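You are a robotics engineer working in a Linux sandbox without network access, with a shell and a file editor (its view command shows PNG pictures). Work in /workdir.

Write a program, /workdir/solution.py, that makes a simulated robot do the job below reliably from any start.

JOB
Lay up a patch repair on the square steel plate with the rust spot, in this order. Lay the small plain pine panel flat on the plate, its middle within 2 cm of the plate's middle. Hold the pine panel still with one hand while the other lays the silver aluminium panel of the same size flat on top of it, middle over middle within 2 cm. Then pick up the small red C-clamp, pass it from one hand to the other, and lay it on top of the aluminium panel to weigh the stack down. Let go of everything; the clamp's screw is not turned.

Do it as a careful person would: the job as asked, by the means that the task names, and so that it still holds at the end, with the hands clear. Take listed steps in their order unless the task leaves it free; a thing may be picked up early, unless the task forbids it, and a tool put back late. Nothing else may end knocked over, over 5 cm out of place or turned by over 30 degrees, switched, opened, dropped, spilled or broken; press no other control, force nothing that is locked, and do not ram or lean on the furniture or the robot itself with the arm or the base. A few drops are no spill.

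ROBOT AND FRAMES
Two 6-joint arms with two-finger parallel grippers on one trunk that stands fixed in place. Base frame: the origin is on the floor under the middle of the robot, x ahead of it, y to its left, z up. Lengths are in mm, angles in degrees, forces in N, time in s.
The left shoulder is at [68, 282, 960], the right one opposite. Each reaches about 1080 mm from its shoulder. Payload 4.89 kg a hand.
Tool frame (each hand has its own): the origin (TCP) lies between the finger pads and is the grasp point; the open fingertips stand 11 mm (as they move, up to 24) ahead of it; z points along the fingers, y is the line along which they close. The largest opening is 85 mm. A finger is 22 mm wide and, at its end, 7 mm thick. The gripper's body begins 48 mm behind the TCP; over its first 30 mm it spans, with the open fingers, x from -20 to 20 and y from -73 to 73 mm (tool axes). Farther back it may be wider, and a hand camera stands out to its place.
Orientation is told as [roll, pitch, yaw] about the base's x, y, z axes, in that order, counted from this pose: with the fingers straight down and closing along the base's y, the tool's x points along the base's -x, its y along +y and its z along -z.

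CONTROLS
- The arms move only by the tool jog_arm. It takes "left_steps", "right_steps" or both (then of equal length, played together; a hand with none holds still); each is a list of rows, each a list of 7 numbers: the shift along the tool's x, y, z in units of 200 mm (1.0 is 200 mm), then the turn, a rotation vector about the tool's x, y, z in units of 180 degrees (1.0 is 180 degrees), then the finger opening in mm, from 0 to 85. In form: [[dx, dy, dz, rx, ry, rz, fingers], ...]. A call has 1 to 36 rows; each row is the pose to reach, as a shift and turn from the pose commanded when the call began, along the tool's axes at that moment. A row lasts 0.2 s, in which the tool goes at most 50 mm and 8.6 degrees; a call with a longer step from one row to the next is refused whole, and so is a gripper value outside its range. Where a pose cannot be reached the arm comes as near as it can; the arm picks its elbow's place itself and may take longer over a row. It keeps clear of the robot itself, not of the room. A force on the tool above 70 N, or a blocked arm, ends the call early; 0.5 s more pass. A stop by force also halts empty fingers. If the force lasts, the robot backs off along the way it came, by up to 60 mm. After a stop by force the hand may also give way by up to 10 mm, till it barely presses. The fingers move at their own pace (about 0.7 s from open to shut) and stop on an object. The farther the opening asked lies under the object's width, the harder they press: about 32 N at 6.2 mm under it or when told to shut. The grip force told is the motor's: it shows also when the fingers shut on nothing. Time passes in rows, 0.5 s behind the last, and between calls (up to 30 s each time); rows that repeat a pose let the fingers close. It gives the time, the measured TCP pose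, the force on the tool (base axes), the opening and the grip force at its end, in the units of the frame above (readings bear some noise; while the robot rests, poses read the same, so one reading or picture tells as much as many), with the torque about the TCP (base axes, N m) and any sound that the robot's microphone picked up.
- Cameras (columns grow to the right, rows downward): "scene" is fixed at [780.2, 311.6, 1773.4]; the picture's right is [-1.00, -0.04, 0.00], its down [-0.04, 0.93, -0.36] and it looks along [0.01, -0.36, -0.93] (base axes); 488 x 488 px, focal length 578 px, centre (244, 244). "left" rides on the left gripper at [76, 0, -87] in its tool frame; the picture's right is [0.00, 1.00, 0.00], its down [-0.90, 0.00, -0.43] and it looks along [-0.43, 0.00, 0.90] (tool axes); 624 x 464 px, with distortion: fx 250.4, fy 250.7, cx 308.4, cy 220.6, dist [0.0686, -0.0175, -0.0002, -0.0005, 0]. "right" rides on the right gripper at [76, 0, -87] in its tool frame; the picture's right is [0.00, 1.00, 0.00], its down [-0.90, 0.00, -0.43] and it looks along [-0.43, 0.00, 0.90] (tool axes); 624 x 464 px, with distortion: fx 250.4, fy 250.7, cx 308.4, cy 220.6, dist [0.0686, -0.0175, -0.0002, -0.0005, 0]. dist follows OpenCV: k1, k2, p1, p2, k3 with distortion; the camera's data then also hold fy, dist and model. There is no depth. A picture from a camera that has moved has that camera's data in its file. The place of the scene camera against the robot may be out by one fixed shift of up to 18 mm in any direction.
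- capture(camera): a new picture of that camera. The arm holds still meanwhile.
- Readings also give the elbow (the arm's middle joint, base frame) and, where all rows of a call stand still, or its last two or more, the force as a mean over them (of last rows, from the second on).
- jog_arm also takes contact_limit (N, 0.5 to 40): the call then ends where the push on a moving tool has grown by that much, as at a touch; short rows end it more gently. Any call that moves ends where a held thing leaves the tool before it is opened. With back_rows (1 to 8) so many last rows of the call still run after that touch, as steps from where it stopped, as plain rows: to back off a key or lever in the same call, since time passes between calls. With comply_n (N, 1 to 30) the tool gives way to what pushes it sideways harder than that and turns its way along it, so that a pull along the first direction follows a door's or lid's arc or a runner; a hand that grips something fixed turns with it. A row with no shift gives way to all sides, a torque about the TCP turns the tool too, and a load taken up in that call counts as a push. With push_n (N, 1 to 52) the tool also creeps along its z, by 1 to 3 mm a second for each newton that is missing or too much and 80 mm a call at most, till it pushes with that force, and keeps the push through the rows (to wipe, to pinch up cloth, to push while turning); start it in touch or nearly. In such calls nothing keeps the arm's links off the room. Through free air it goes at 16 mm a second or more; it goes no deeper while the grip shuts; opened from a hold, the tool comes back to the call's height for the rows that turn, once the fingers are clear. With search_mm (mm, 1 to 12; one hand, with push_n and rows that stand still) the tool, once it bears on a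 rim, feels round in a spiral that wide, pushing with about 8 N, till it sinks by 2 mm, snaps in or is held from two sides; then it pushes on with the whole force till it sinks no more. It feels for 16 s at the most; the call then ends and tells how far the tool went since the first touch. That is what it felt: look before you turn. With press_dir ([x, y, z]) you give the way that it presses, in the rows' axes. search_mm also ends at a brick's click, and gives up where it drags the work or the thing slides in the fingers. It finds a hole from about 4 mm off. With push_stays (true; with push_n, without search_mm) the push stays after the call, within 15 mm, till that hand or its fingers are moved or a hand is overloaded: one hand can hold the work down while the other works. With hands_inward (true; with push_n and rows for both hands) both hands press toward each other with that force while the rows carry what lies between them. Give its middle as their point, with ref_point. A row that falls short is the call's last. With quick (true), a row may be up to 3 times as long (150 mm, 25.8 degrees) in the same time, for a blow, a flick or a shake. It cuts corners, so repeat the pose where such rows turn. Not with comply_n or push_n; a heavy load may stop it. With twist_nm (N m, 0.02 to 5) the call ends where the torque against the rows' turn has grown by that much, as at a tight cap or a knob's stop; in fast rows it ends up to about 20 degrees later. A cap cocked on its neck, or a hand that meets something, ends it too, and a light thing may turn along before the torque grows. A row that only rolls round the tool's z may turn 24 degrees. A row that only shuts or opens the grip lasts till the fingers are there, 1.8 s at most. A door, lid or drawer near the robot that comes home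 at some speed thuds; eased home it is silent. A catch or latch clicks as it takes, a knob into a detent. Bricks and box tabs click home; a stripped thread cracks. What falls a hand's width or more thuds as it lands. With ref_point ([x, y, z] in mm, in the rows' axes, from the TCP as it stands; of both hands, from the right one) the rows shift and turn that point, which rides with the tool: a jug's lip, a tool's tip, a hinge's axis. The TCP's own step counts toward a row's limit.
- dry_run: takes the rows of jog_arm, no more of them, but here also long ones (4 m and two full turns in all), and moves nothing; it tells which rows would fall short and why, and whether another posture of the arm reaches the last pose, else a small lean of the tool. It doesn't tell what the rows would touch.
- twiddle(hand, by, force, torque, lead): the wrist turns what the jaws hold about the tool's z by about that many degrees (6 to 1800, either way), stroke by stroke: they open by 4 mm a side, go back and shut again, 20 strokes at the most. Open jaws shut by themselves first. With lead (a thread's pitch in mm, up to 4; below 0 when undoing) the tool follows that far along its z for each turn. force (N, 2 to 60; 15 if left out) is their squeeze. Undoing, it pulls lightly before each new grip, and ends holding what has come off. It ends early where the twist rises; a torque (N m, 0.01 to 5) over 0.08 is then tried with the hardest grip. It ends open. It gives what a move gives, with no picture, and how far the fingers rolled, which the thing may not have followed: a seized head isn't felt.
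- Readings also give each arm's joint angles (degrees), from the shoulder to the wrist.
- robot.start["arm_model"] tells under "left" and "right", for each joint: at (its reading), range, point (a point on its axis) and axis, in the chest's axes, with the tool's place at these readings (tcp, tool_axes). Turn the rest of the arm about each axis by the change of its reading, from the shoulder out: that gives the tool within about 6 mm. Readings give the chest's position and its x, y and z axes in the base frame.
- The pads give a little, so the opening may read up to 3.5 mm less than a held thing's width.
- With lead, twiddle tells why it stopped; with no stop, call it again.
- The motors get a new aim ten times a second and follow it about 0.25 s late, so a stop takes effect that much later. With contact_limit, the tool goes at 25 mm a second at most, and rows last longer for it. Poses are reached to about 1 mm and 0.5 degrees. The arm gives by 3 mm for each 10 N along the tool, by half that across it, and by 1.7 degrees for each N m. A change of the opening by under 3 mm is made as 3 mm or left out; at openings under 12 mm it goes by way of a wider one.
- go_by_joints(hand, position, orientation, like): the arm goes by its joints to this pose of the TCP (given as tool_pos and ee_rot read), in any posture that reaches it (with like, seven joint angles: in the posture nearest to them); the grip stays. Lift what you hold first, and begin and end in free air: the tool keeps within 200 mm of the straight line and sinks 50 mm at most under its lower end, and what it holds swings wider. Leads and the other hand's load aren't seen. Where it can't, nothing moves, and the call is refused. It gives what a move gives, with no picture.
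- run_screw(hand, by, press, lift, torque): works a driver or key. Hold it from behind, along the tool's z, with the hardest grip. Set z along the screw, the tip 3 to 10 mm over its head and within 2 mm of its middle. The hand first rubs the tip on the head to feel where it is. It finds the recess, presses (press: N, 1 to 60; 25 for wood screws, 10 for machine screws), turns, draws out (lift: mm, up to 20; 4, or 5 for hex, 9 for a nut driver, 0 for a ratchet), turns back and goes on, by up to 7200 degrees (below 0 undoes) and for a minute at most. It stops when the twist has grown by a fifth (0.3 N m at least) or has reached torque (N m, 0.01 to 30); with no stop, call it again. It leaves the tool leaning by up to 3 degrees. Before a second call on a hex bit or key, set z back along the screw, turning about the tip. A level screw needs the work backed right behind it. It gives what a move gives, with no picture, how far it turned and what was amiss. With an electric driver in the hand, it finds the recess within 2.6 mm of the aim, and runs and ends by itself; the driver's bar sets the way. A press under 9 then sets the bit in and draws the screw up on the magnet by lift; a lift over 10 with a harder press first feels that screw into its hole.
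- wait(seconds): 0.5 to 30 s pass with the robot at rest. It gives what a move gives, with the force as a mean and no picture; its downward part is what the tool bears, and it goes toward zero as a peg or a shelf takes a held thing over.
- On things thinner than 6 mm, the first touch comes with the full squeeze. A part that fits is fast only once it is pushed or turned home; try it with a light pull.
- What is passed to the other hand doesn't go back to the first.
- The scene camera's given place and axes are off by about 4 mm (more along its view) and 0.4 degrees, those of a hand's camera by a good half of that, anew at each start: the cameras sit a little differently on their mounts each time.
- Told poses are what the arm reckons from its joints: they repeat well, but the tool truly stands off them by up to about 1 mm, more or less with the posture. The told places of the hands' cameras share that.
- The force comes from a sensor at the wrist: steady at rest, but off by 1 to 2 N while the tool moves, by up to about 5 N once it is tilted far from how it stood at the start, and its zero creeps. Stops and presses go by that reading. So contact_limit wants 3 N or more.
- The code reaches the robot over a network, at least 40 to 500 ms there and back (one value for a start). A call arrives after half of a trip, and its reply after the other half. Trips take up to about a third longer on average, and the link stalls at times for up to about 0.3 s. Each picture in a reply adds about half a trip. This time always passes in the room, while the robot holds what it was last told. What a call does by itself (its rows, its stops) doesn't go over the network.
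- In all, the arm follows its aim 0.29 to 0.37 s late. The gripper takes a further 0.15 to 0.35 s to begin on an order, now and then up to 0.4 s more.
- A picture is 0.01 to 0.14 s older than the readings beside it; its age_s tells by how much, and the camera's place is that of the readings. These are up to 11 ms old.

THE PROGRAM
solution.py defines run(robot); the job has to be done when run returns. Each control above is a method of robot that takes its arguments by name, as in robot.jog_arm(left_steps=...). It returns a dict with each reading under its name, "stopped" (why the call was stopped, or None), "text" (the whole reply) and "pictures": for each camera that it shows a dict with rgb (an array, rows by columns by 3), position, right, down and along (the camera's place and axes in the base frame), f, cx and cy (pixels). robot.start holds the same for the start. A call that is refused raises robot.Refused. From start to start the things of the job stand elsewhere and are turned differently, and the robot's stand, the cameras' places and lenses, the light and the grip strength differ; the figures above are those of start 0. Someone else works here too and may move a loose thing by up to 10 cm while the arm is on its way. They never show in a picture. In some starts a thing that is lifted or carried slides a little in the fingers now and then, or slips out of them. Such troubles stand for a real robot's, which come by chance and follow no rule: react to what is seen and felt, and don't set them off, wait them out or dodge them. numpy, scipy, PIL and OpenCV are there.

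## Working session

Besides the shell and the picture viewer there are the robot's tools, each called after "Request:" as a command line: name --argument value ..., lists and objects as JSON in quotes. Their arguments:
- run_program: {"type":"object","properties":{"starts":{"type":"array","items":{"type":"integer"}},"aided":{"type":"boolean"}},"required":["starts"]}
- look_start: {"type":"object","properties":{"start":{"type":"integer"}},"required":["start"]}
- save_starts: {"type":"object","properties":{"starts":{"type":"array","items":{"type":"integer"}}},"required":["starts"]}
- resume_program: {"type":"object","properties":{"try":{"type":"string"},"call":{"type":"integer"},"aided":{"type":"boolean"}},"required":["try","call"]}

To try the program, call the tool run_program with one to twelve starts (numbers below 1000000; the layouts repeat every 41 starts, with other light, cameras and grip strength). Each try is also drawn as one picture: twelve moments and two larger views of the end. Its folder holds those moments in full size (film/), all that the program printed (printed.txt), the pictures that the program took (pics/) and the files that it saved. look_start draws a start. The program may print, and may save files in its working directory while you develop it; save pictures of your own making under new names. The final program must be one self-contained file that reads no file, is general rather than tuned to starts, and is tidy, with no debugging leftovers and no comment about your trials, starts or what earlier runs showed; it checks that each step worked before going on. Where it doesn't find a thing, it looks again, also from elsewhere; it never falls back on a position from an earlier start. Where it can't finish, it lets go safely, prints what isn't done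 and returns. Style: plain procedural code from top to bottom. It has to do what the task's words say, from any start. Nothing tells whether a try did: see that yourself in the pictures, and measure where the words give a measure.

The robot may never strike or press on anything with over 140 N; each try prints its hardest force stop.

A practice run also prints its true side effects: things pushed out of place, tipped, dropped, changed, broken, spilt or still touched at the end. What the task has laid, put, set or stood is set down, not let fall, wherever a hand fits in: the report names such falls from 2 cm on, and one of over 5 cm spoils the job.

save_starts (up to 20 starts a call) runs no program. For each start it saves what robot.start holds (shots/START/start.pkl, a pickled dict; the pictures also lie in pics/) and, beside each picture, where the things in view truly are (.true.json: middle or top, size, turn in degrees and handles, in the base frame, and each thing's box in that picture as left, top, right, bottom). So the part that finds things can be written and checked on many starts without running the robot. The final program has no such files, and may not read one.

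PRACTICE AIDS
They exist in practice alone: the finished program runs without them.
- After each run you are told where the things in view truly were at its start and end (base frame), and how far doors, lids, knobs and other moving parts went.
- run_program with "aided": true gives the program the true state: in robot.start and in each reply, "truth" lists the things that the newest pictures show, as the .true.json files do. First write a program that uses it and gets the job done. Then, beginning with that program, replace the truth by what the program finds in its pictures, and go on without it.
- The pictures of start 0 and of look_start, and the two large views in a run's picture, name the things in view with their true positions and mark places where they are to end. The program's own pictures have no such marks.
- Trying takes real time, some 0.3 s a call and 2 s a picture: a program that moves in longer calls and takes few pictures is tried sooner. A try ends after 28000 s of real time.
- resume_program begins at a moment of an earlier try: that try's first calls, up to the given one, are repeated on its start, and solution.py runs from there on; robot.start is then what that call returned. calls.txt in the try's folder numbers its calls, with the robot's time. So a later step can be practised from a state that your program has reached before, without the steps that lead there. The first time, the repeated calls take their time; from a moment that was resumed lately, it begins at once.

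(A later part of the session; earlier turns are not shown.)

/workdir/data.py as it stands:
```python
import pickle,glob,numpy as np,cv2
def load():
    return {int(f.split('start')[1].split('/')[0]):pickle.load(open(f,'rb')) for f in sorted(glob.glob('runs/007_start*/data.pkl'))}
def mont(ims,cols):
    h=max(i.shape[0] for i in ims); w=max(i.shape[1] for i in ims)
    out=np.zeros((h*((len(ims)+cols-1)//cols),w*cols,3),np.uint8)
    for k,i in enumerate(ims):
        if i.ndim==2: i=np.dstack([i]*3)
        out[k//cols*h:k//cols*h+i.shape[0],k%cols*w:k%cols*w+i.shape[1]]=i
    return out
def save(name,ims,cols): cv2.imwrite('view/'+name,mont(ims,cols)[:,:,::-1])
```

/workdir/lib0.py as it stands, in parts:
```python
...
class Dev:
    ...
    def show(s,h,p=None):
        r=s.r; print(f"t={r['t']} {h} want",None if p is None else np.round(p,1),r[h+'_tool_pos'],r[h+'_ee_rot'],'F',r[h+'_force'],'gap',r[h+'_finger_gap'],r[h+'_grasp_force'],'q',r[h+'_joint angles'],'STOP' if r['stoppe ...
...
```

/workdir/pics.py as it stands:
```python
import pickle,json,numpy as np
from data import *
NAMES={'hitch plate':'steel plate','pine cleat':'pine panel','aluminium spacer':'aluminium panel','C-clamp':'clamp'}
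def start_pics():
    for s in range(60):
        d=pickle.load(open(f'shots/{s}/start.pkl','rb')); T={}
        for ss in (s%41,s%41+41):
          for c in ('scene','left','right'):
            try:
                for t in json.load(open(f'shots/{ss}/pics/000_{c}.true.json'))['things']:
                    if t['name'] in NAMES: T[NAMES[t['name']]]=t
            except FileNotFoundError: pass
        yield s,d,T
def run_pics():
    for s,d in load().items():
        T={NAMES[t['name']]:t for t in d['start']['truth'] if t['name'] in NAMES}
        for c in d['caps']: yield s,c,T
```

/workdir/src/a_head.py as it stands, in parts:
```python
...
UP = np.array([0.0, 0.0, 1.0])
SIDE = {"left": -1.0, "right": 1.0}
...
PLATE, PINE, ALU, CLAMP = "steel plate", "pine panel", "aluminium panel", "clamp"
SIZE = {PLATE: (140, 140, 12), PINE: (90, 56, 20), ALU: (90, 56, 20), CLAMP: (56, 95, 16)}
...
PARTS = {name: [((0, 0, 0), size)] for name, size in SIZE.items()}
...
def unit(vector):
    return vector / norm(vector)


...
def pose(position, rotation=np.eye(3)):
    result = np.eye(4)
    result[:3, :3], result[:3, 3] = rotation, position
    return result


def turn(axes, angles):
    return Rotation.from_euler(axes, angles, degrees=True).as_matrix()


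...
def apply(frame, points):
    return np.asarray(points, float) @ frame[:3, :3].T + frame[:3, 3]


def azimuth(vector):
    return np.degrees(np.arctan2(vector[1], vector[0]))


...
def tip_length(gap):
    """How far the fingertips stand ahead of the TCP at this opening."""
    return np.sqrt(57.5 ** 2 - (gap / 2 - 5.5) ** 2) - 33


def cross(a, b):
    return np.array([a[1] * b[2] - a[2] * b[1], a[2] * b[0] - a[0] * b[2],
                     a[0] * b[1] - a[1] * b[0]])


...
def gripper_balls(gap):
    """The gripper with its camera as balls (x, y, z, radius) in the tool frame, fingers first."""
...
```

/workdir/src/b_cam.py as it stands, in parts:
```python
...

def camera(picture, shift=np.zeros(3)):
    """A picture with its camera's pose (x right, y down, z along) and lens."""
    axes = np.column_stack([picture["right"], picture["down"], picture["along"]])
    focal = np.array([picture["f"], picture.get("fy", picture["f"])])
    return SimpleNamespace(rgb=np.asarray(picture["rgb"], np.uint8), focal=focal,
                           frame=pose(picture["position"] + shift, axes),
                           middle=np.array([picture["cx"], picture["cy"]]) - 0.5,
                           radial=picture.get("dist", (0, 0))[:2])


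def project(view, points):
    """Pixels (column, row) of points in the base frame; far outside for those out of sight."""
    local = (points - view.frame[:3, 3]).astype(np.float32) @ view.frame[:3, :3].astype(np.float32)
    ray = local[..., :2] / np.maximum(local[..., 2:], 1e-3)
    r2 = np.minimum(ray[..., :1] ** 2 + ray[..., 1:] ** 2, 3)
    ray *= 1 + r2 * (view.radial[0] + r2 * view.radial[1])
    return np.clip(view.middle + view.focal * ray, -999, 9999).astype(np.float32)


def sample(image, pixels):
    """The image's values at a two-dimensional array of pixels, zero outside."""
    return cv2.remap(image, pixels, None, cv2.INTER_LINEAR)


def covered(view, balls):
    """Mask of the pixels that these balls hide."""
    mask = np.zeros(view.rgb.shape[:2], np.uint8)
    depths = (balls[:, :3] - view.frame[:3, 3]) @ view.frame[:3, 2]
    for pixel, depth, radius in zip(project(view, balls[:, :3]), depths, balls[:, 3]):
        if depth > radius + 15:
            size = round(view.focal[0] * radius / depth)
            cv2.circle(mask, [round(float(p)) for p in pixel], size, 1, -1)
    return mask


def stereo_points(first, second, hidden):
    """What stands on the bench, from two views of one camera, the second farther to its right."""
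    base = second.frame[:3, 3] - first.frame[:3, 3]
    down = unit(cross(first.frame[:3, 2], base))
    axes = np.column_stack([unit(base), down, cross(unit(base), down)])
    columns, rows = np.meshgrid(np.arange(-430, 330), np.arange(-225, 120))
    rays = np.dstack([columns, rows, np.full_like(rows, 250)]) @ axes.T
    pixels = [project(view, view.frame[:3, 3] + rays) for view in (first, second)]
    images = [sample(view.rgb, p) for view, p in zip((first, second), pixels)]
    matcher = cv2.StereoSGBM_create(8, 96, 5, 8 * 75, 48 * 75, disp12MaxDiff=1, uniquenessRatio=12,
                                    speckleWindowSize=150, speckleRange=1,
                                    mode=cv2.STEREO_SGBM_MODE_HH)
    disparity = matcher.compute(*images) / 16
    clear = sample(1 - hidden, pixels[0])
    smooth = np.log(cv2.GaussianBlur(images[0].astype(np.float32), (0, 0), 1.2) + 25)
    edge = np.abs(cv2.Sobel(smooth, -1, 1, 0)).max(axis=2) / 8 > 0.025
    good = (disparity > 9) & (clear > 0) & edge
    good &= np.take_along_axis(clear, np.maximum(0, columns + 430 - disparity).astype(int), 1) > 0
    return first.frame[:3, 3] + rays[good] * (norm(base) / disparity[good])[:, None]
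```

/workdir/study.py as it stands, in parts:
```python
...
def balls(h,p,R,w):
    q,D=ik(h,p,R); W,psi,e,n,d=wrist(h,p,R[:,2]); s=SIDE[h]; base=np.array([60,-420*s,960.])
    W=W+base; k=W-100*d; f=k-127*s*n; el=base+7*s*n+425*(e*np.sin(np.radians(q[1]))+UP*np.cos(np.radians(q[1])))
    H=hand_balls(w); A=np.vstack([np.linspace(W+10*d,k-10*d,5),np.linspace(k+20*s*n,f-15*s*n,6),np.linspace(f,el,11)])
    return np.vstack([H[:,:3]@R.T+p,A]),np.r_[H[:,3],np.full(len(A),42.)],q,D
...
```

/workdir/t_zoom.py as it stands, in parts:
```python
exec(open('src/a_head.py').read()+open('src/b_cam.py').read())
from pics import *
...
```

View /workdir/view/a.png

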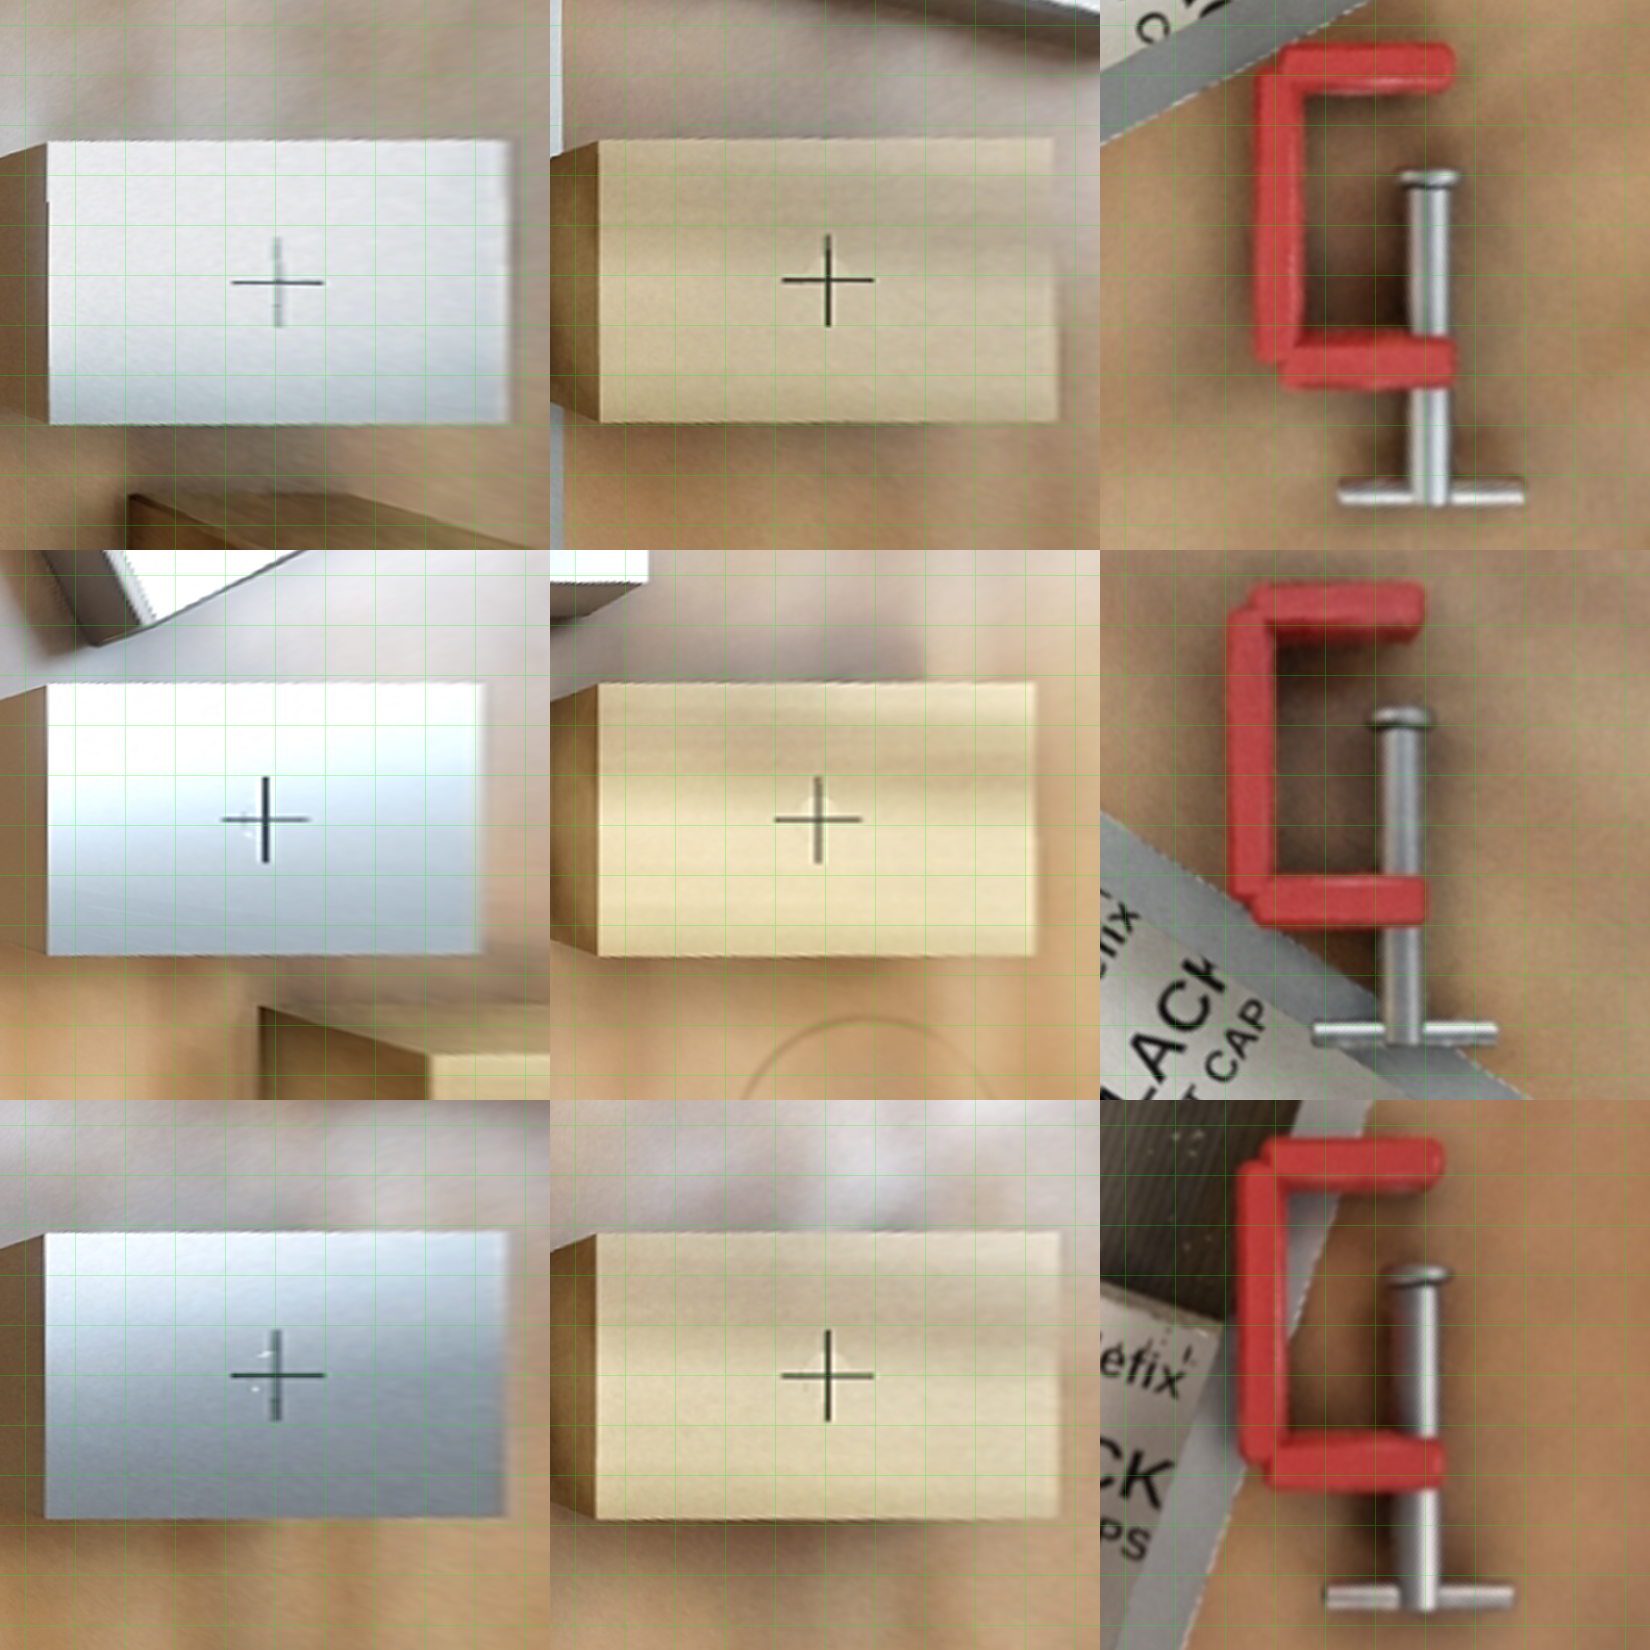

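View /workdir/view/b.png

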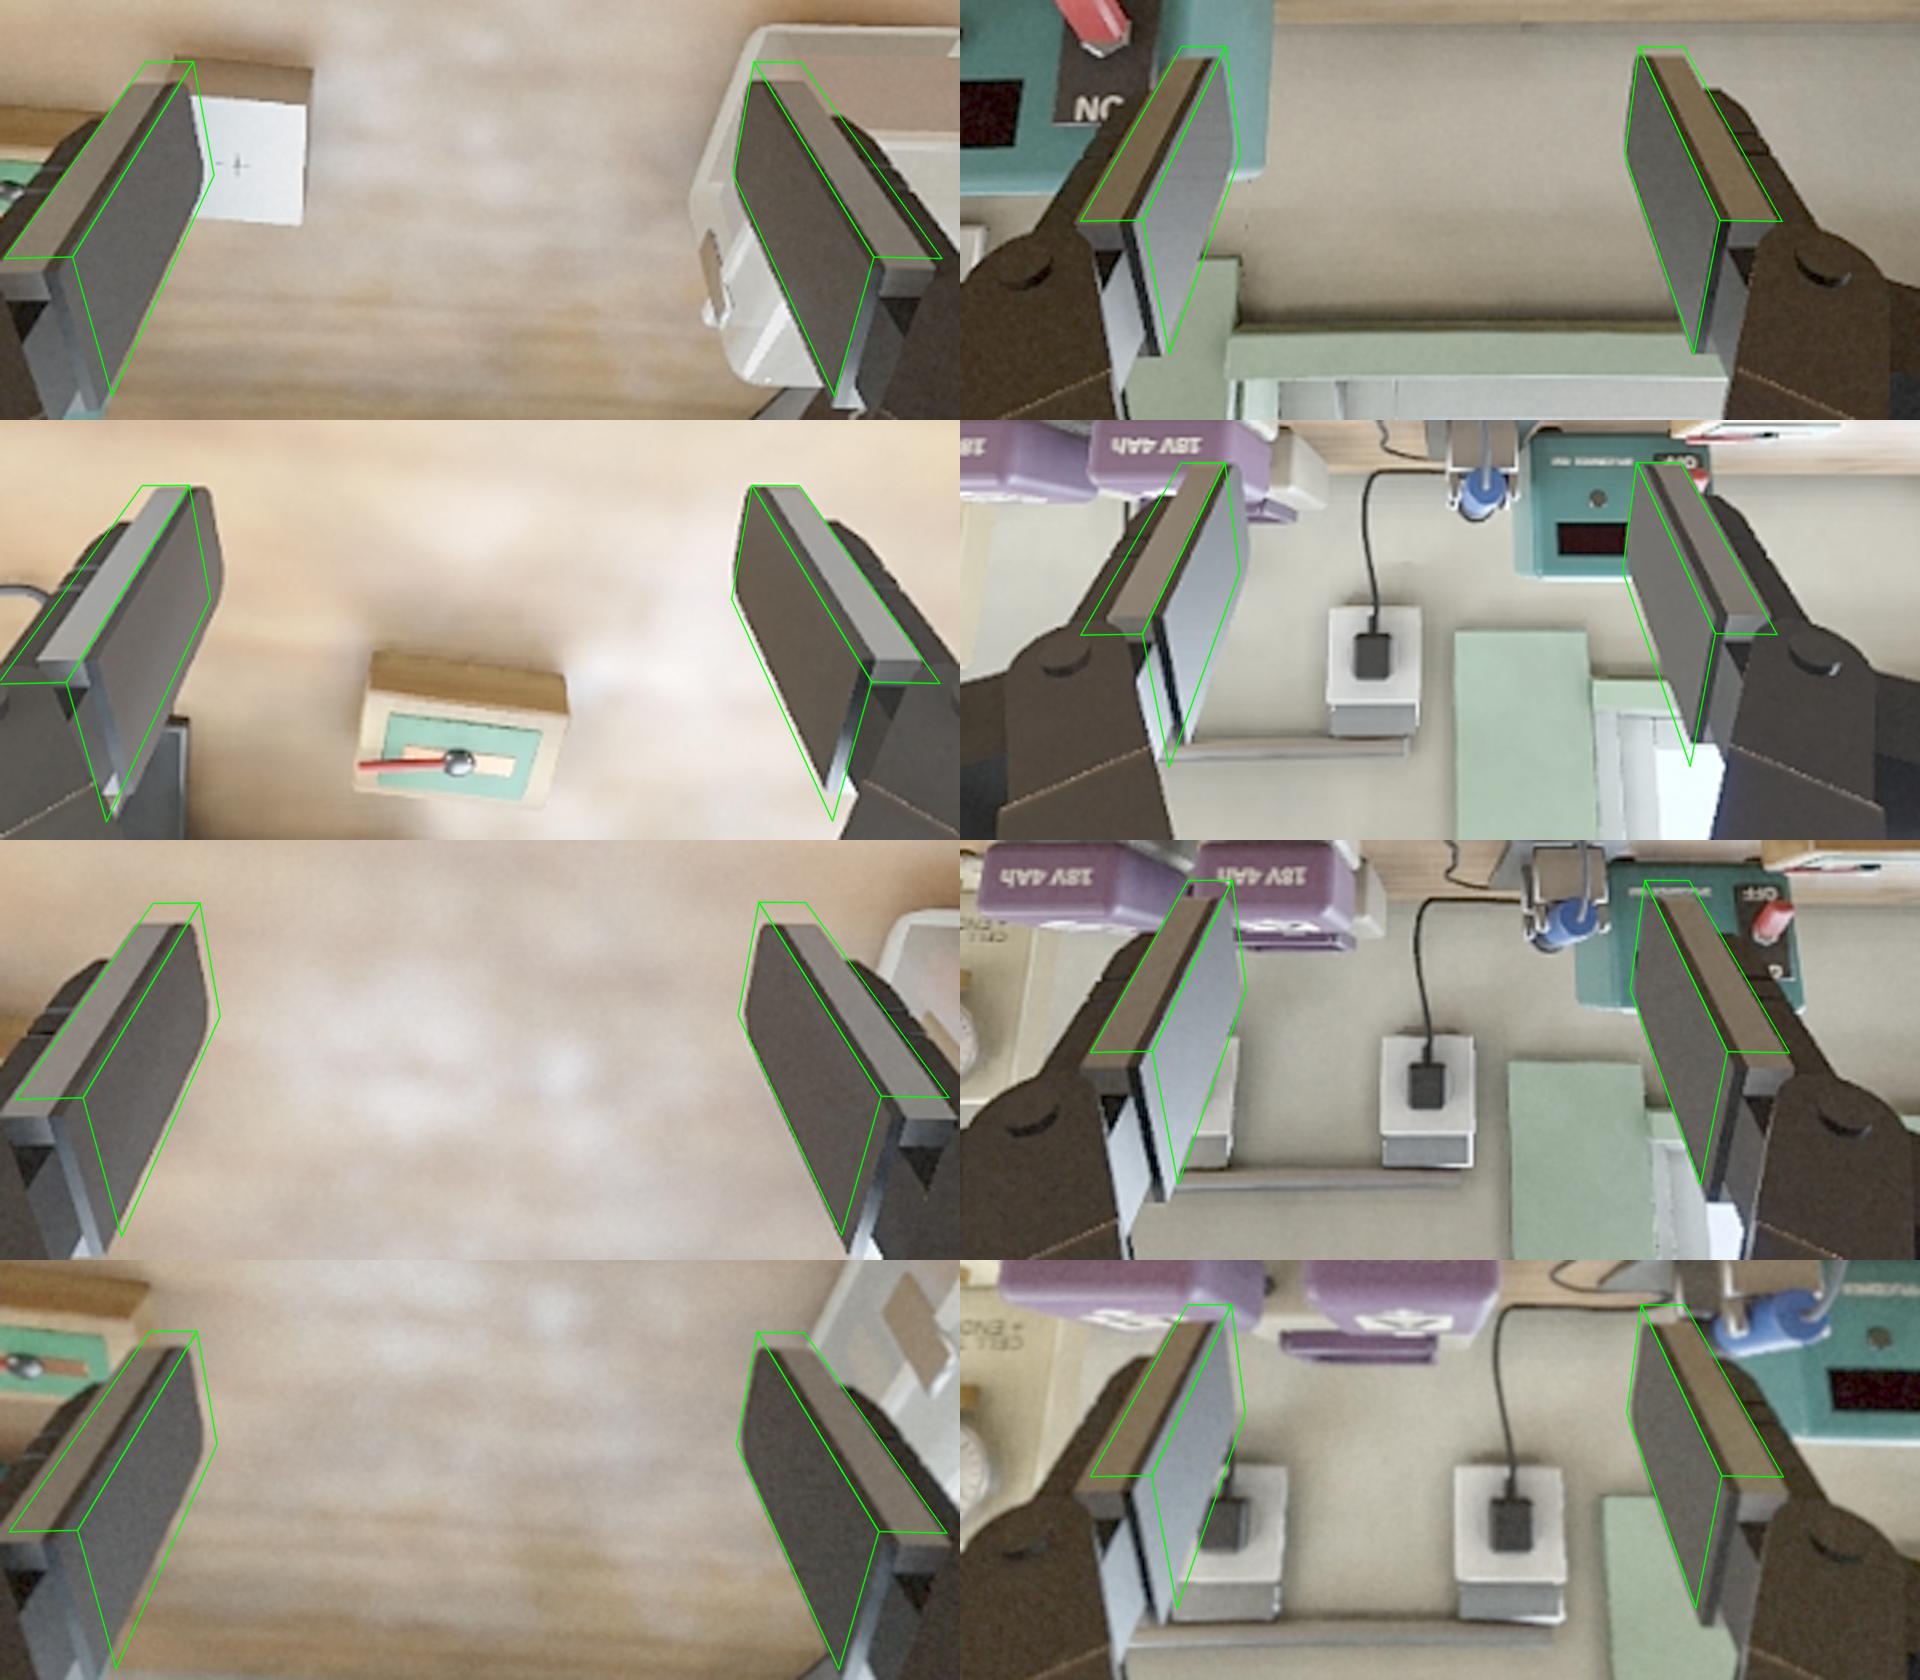

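```bash
cd /workdir && python3 - <<'E'
s=open('src/b_cam.py').read()
a=s.index('def camera'); b=s.index('def project')
s=s[:a]+'''def view_of(picture, shift=np.zeros(3)):
    """A picture with its camera's pose (x right, y down, z along), lens and colour maps.

    The colours are brightness, warmth (wood against metal) and yellowness (pine against bench).
    """
    axes = np.column_stack([picture["right"], picture["down"], picture["along"]])
    rgb = np.asarray(picture["rgb"], np.uint8)
    mix = np.array([[0.12, 0.12, 0.12], [0.7, 0, -0.7], [-1.1, 2.1, -1]], np.float32)
    colours = np.log(rgb.astype(np.float32) + 12) @ mix.T
    colours[..., 2] -= np.median(colours[..., 2][rgb.max(axis=2) > 0.4 * rgb.max()])
    return SimpleNamespace(rgb=rgb, colours=colours, clear=np.ones(rgb.shape[:2], np.float32),
                           frame=pose(picture["position"] + shift, axes),
                           focal=np.array([picture["f"], picture.get("fy", picture["f"])]),
                           middle=np.array([picture["cx"], picture["cy"]]) - 0.5,
                           radial=[float(k) for k in picture.get("dist", (0, 0))[:2]])


'''+s[b:]
a=s.index('def covered'); b=s.index('def stereo_points')
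s=s[:a]+'''def blurred(image, sigma):
    return cv2.GaussianBlur(image, (0, 0), sigma)


def hide(view, balls):
    """Marks the pixels that these balls cover."""
    depths = (balls[:, :3] - view.frame[:3, 3]) @ view.frame[:3, 2]
    for pixel, depth, radius in zip(project(view, balls[:, :3]), depths, balls[:, 3]):
        if depth > radius + 15:
            size = round(view.focal[0] * radius / depth) + 2
            cv2.circle(view.clear, [round(float(p)) for p in pixel], size, 0, -1)


'''+s[b:]
open('src/b_cam.py','w').write(s)
E
cat > src/c_find.py <<'E'


# ---------------------------------------------------------------- finding things in a picture

def along_edges(corners, spacing):
    """Points along a chain of straight edges, and the normals to their right."""
    points, normals = [], []
    for a, b in zip(np.array(corners[:-1], float), np.array(corners[1:], float)):
        count = max(1, round(norm(b - a) / spacing))
        points += [a + (b - a) * (k + 1) / (count + 1) for k in range(count)]
        normals += [cross(unit(b - a), UP)] * count
    return np.array(points), np.array(normals)


@lru_cache(maxsize=None)
def outline(name):
    """A thing's edge points, their outward normals and points on its face, in its own frame."""
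    x, y, z = np.array(SIZE[name]) / 2
    if name == CLAMP:
        chain = [(12.5, 38.5), (12.5, 47.5), (-28, 47.5), (-28, -22.5), (12.5, -22.5),
                 (12.5, -13.5), (-19, -13.5), (-19, 38.5), (12.5, 38.5)]
        face = [(-23.5, b, 0) for b in range(-14, 40, 9)] + list(product((-12, 0, 8), (43, -18), [0]))
        return *along_edges([(a, b, 0) for a, b in chain], 6), np.array(face, float)
    chain = [(x, y, z), (-x, y, z), (-x, -y, z), (x, -y, z), (x, y, z)]
    points, normals = along_edges(chain, (x + y) / 14)
    return points, normals, points[::3] * (0.75, 0.75, 1)


def likeness(name, colours):
    """How far colours are those of the thing, from 0 to 1."""
    bright, warm, yellow = np.moveaxis(colours, -1, 0)
    if name == CLAMP:
        return np.clip((-yellow - 0.12) / 0.3, 0, 1)
    lit = np.clip((bright - 1.42) / 0.1, 0, 1)
    if name == PINE:
        return lit * np.clip((yellow - 0.02) / 0.05, 0, 1) * np.clip((0.28 - yellow) / 0.06, 0, 1)
    return lit * np.clip((0.13 - warm) / 0.1, 0, 1) * np.clip((0.1 - abs(yellow)) / 0.05, 0, 1)


def match(view, name, frames, slack):
    """For each pose: how well the outline fits the picture within slack, and how much is in sight."""
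    def pixels(local):
        return project(view, local @ frames[:, :3, :3].transpose(0, 2, 1) + frames[:, None, :3, 3])

    points, normals, _ = outline(name)
    per_mm = view.focal[0] / max(40, (frames[0, :3, 3] - view.frame[:3, 3]) @ view.frame[:3, 2])
    slack = max(slack, 1.3 / per_mm)
    colours = blurred(view.colours, 0.55 * slack * per_mm)
    if name == CLAMP:
        eye = (view.frame[:3, 3] - frames[:, :3, 3])[:, None] @ frames[:, :3, :3]
        facing = ((eye - points) * normals).sum(axis=2, keepdims=True) / norm(eye, axis=2)[..., None]
        points = points - 6.5 * np.tanh(8 * facing) * UP - 0.5 * normals
    inner, outer = pixels(points - slack * normals), pixels(points + slack * normals)
    step = sample(colours, inner) - sample(colours, outer)
    step = np.maximum(0, -step[..., 2]) / 4 if name == CLAMP else norm(step, axis=2)
    weight = sample(view.clear, inner) * sample(view.clear, outer)
    fit = (weight * step / (step + 0.05)).sum(axis=1) / (weight.sum(axis=1) + 0.1 * len(normals))
    if name in (PINE, ALU):
        arms = np.array([(a, 0, 10) for a in (-7, -4, 4, 7)] + [(0, a, 10) for a in (-7, -4, 4, 7)])
        bright = blurred(view.colours[..., 0], 0.7)
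        lines = cv2.morphologyEx(bright, cv2.MORPH_BLACKHAT, np.ones((7, 7)))
        lines = cv2.dilate(lines / (lines + 0.04), np.ones((1 + 2 * int(slack * per_mm / 3),) * 2))
        fit += 0.3 * sample(blurred(lines, 0.7) * view.clear, pixels(arms)).mean(axis=1)
    return fit, weight.mean(axis=1)


def nudged(frame, axes, amounts):
    """The frame shifted along two or three of its axes and turned about the last one named."""
    steps = np.tile(np.eye(4), (len(amounts), 1, 1))
    steps[:, axes[:-1], 3] = amounts[:, :-1]
    steps[:, :3, :3] = turn("xyz"[axes[-1]], amounts[:, -1:])
    return frame @ steps


def fit_pose(view, name, guess, shift, spin, axes=(0, 1, 2)):
    """The best pose within shift and spin of the guess, how well it fits and how much is in sight."""
    spacing, frame = 2.0, guess
    spans = [np.arange(-(n // 2), n // 2 + 1) for n in [int(shift)] * (len(axes) - 1) + [int(spin)]]
    amounts = np.array(list(product(*spans)), float)
    for _ in range(5):
        frames = nudged(frame, list(axes), spacing * amounts)
        fits, shares = match(view, name, frames, spacing)
        best = np.argmax(fits)
        frame, spacing = frames[best], spacing / 2
        amounts = np.array(list(product(range(-2, 3), repeat=len(axes))), float)
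    return frame, fits[best], shares[best]


def colour_share(view, name, frame):
    """How much of the thing's face, as far as in sight, has its colour."""
    pixels = project(view, apply(frame, outline(name)[2])[None])
    weight = sample(view.clear, pixels)
    share = (weight * likeness(name, sample(blurred(view.colours, 1), pixels))).sum()
    return share / max(weight.sum(), 2)


def search(view, name, height):
    """Looks all over the bench for the thing lying flat with its middle at this height."""
    cell, (x, y) = 3, np.meshgrid(np.arange(-111, 112, 3), np.arange(-111, 112, 3))
    ground = np.dstack(np.meshgrid(np.arange(540, 1240, cell), np.arange(-660, 560, cell),
                                   [height + outline(name)[2][0, 2]])).astype(float)
    alike = sample(likeness(name, blurred(view.colours, 1)) * view.clear, project(view, ground))
    yaws = np.arange(0, {PLATE: 90, CLAMP: 360}.get(name, 180), 10)
    scores = []
    for yaw in yaws:
        local = np.dstack([x, y, 0 * x]) @ turn("z", yaw)
        beyond = np.min([(abs(local - middle) - np.array(size) / 2).max(axis=2)
                         for middle, size in PARTS[name]], axis=0)
        inside, border = beyond < 0, (beyond > 3) & (beyond < 15)
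        scores.append(cv2.filter2D(alike, -1, inside / inside.sum() - border / border.sum()))
    peaks, found = np.max(scores, axis=0), []
    for _ in range(3):
        row, column = np.unravel_index(np.argmax(peaks), peaks.shape)
        if peaks[row, column] > 0.2:
            yaw = yaws[np.argmax([score[row, column] for score in scores])]
            guess = pose([*ground[row, column, :2], height], turn("z", yaw))
            frame, fit, share = fit_pose(view, name, guess, 10, 10)
            found.append((fit * min(1, share / 0.6) * min(1, colour_share(view, name, frame) / 0.7), frame))
        cv2.circle(peaks, (int(column), int(row)), 14, 0, -1)
    return max(found, key=lambda entry: entry[0], default=(0, None))


def mount_error(views, tool, gap):
    """How far a hand's camera truly sits from its given place, told by where the fingers show."""
    y, z = gap / 2, tip_length(gap) - 0.5
    edges = [((11, y + 1.5, z), (11, y + 5.5, z), (0, 0, 1)), ((8, y, z), (-8, y, z), (0, -1, 0)),
             ((-11, y, z - 4), (-11, y, z - 30), (0, -1, 0)), ((11, y + 7, z - 2), (11, y + 7, z - 7), (0, 1, 0))]
    points = np.vstack([np.linspace(a, b, 6) * (1, j, 1) for a, b, _ in edges for j in (-1, 1)])
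    normals = np.vstack([np.tile(n, (6, 1)) * (1, j, 1) for _, _, n in edges for j in (-1, 1)])
    bright = np.mean([view.colours[..., 0] for view in views], axis=0)
    error, spacing, span = np.zeros(3), 1.0, range(-8, 9)
    for _ in range(4):
        errors = error + spacing * np.array(list(product(span, repeat=3)))
        image = blurred(bright, 0.7 + spacing)
        outer, inner = [sample(image, project(views[0], apply(tool, points + way * (0.5 + spacing / 2) * normals - errors[:, None])))
                        for way in (1, -1)]
        error = errors[np.argmax(np.tanh((outer - inner) / 0.2).sum(axis=1))]
        spacing, span = spacing / 2, range(-2, 3)
    return error
E
cat > t_find.py <<'E'
exec(''.join(open('src/'+f).read() for f in ('a_head.py','b_cam.py','c_find.py')))
from pics import *
import time
D=load(); E=[]
def err(n,F,t):
    p={PLATE:90,CLAMP:360}.get(n,180)
    return np.r_[F[:2,3]-t['centre'][:2],(azimuth(F[:3,0])-t['yaw']+p/2)%p-p/2]
def mk(c,e):
    v=view_of(c['pic'],c['tool'][:3,:3]@e); g=gripper_balls(round(c['gap'])).copy(); g[:,:3]=apply(c['tool'],g[:,:3]); hide(v,g); return v
if __name__=='__main__':
  for s,d in D.items():
    T={NAMES[t['name']]:t for t in d['start']['truth'] if t['name'] in NAMES}; M={}
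    for h in SIDE:
        cs=[c for c in d['caps'] if c['hand']==h and c['tag']=='stereo']
        M[h]=mount_error([view_of(c['pic']) for c in cs],cs[0]['tool'],cs[0]['gap'])
    print(s,M)
    for c in d['caps']:
        if c['tag']=='stereo': continue
        n=NAMES[c['tag'].split(' ',1)[1]]; t=T[n]; v=mk(c,M[c['hand']]); t0=time.time()
        F,fit,sh=fit_pose(v,n,pose(np.array(t['centre'])+[2,-3,0],turn('z',t['yaw']+3)),8,6); e=err(n,F,t)
        F3,_,_=fit_pose(v,n,F,4,1,(0,1,2,2)); 
        E.append((c['tag'],*e,F3[2,3]-t['centre'][2],fit,sh,colour_share(v,n,F),time.time()-t0,*(inv(c['tool'])[:3,:3]@(F3[:3,3]-t['centre']))))
  np.set_printoptions(precision=2,suppress=True,linewidth=150)
  for tag in sorted({e[0] for e in E}):
    a=np.array([e[1:] for e in E if e[0]==tag]); print(tag); print(' mean',a.mean(0)); print(' std ',a.std(0)); print(' min ',a.min(0)); print(' max ',a.max(0))
E
python3 t_find.py
```

```text
0 {'left': array([ 6.25 , -0.375, -4.   ]), 'right': array([ 4.125, -1.25 , -3.375])}
11 {'left': array([ 3.875,  0.125, -0.75 ]), 'right': array([ 1.25,  0.5 , -1.5 ])}
12 {'left': array([ 4.375, -1.625, -6.25 ]), 'right': array([ 0.875, -1.5  , -3.   ])}
15 {'left': array([ 8.  ,  1.5 , -8.75]), 'right': array([ 3.5  , -0.625,  0.875])}
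22 {'left': array([ 7.5  ,  1.375, -8.375]), 'right': array([0.75 , 0.5  , 0.625])}
26 {'left': array([ 4.125,  2.125, -6.75 ]), 'right': array([ 0.875, -0.625,  2.   ])}
3 {'left': array([ 7.125,  2.125, -3.75 ]), 'right': array([1.   , 2.125, 1.5  ])}
34 {'left': array([ 4.375,  2.5  , -7.5  ]), 'right': array([ 2.25 , -1.625, -5.125])}
38 {'left': array([ 5.875,  2.25 , -7.   ]), 'right': array([-0.25 ,  1.25 ,  5.125])}
40 {'left': array([ 5.25,  2.75, -6.25]), 'right': array([ 2.625, -0.75 , -2.375])}
5 {'left': array([ 8.  ,  0.  , -2.75]), 'right': array([-0.125,  1.   ,  4.5  ])}
50 {'left': array([ 5.375, -0.125, -0.25 ]), 'right': array([ 1.  , -0.25,  3.25])}
hover aluminium spacer
 mean [-2.87 -0.7   0.08 -0.4   0.84  1.    1.    0.06  1.71 -0.67 -1.42]
 std  [1.66 0.96 0.16 0.52 0.04 0.   0.   0.   1.2  1.   2.07]
 min  [-6.63 -2.69 -0.25 -1.12  0.75  1.    0.99  0.06  0.66 -2.69 -6.02]
 max  [-1.1   0.64  0.25  0.62  0.9   1.    1.    0.07  4.38  0.64  0.41]
hover pine cleat
 mean [-1.85 -0.66  0.08 -0.19  0.8   1.    0.59  0.06  1.53 -0.63 -0.67]
 std  [1.1  0.96 0.13 1.29 0.07 0.   0.29 0.   1.29 0.94 2.2 ]
 min  [-4.2  -2.56 -0.12 -1.5   0.66  1.    0.04  0.06  0.64 -2.45 -5.5 ]
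 max  [-0.85  0.64  0.25  2.62  0.86  1.    0.93  0.07  4.33  0.64  1.26]
look C-clamp
 mean [-4.2   3.24 -0.04  4.86  0.58  1.    1.    0.05  4.9   2.3  -5.23]
 std  [0.76 1.04 0.35 2.45 0.03 0.   0.   0.   0.55 1.11 1.9 ]
 min  [-5.54  1.12 -0.5  -0.62  0.5   1.    1.    0.04  3.66  0.25 -7.74]
 max  [-2.55  5.12  0.62  7.75  0.63  1.    1.    0.05  5.66  4.05 -2.49]
look aluminium spacer
 mean [-1.17 -0.84  0.06  1.18  0.94  1.    1.    0.06  1.27 -0.61 -1.59]
 std  [1.56 1.34 0.2  1.65 0.05 0.   0.   0.   1.44 1.07 2.1 ]
 min  [-5.49 -3.92 -0.25 -0.25  0.81  1.    1.    0.06 -0.27 -2.79 -6.39]
 max  [0.28 0.78 0.5  6.38 0.99 1.   1.   0.07 4.53 0.94 0.25]
look hitch plate
 mean [-1.6  -1.26  0.07 -3.15  0.66  0.96  1.    0.04  1.14 -0.86  2.83]
 std  [1.53 1.26 0.47 1.62 0.04 0.04 0.   0.   1.38 1.1  2.4 ]
 min  [-6.11 -3.61 -0.62 -5.38  0.58  0.89  0.99  0.04 -0.09 -3.02 -2.81]
 max  [-0.26  0.33  0.75  0.25  0.72  1.    1.    0.05  4.57  0.69  5.38]
look pine cleat
 mean [-1.01 -0.85  0.06  0.9   0.89  1.    0.99  0.06  1.21 -0.65 -0.93]
 std  [1.09 1.22 0.17 2.12 0.04 0.   0.02 0.   1.35 1.08 2.11]
 min  [-3.37 -3.3  -0.25 -0.88  0.82  1.    0.95  0.06 -0.08 -2.69 -5.51]
 max  [0.27 0.76 0.38 5.5  0.94 1.   1.   0.07 4.24 0.88 0.87]
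```

```bash
cd /workdir && cat > t_zoom2.py <<'E'
from t_find import *
ims=[]
for s in (0,12,15,38):
  for k in (0,2):
    cs=D[s]['caps'][k:k+2]; c=cs[0]; e=mount_error([view_of(c['pic']) for c in cs],c['tool'],c['gap']); v=mk(c,e); print(c['gap'],e)
    im=cv2.resize(np.mean([c['pic']['rgb'] for c in cs],0)[235:375,150:470],None,fx=3,fy=3,interpolation=cv2.INTER_CUBIC); im=(255*(im.clip(0,255)/255)**.6).astype(np.uint8)
    w=c['gap']/2; t=tip_length(c['gap'])
    for j in (-1,1):
        for q in ([(11,w,t),(11,w+7,t),(11,w+7,t-37),(11,w,t-37)],[(11,w,t),(-11,w,t),(-11,w,t-37),(11,w,t-37)]):
            p=(project(v,apply(c['tool'],np.array(q)*[1,j,1]))-[150,235]+.5)*3-.5
            cv2.polylines(im,[np.round(p*16).astype(int)],True,(0,255,0),1,cv2.LINE_AA,4)
    ims.append(im)
save('b.png',ims,2)
E
python3 t_zoom2.py
```

```text
85.2 [ 6.25  -0.375 -4.   ]
85.2 [ 4.125 -1.25  -3.375]
85.3 [ 4.375 -1.625 -6.25 ]
85.3 [ 0.875 -1.5   -3.   ]
85.3 [ 8.    1.5  -8.75]
85.3 [ 3.5   -0.625  0.875]
85.2 [ 5.875  2.25  -7.   ]
85.2 [-0.25   1.25   5.125]
```

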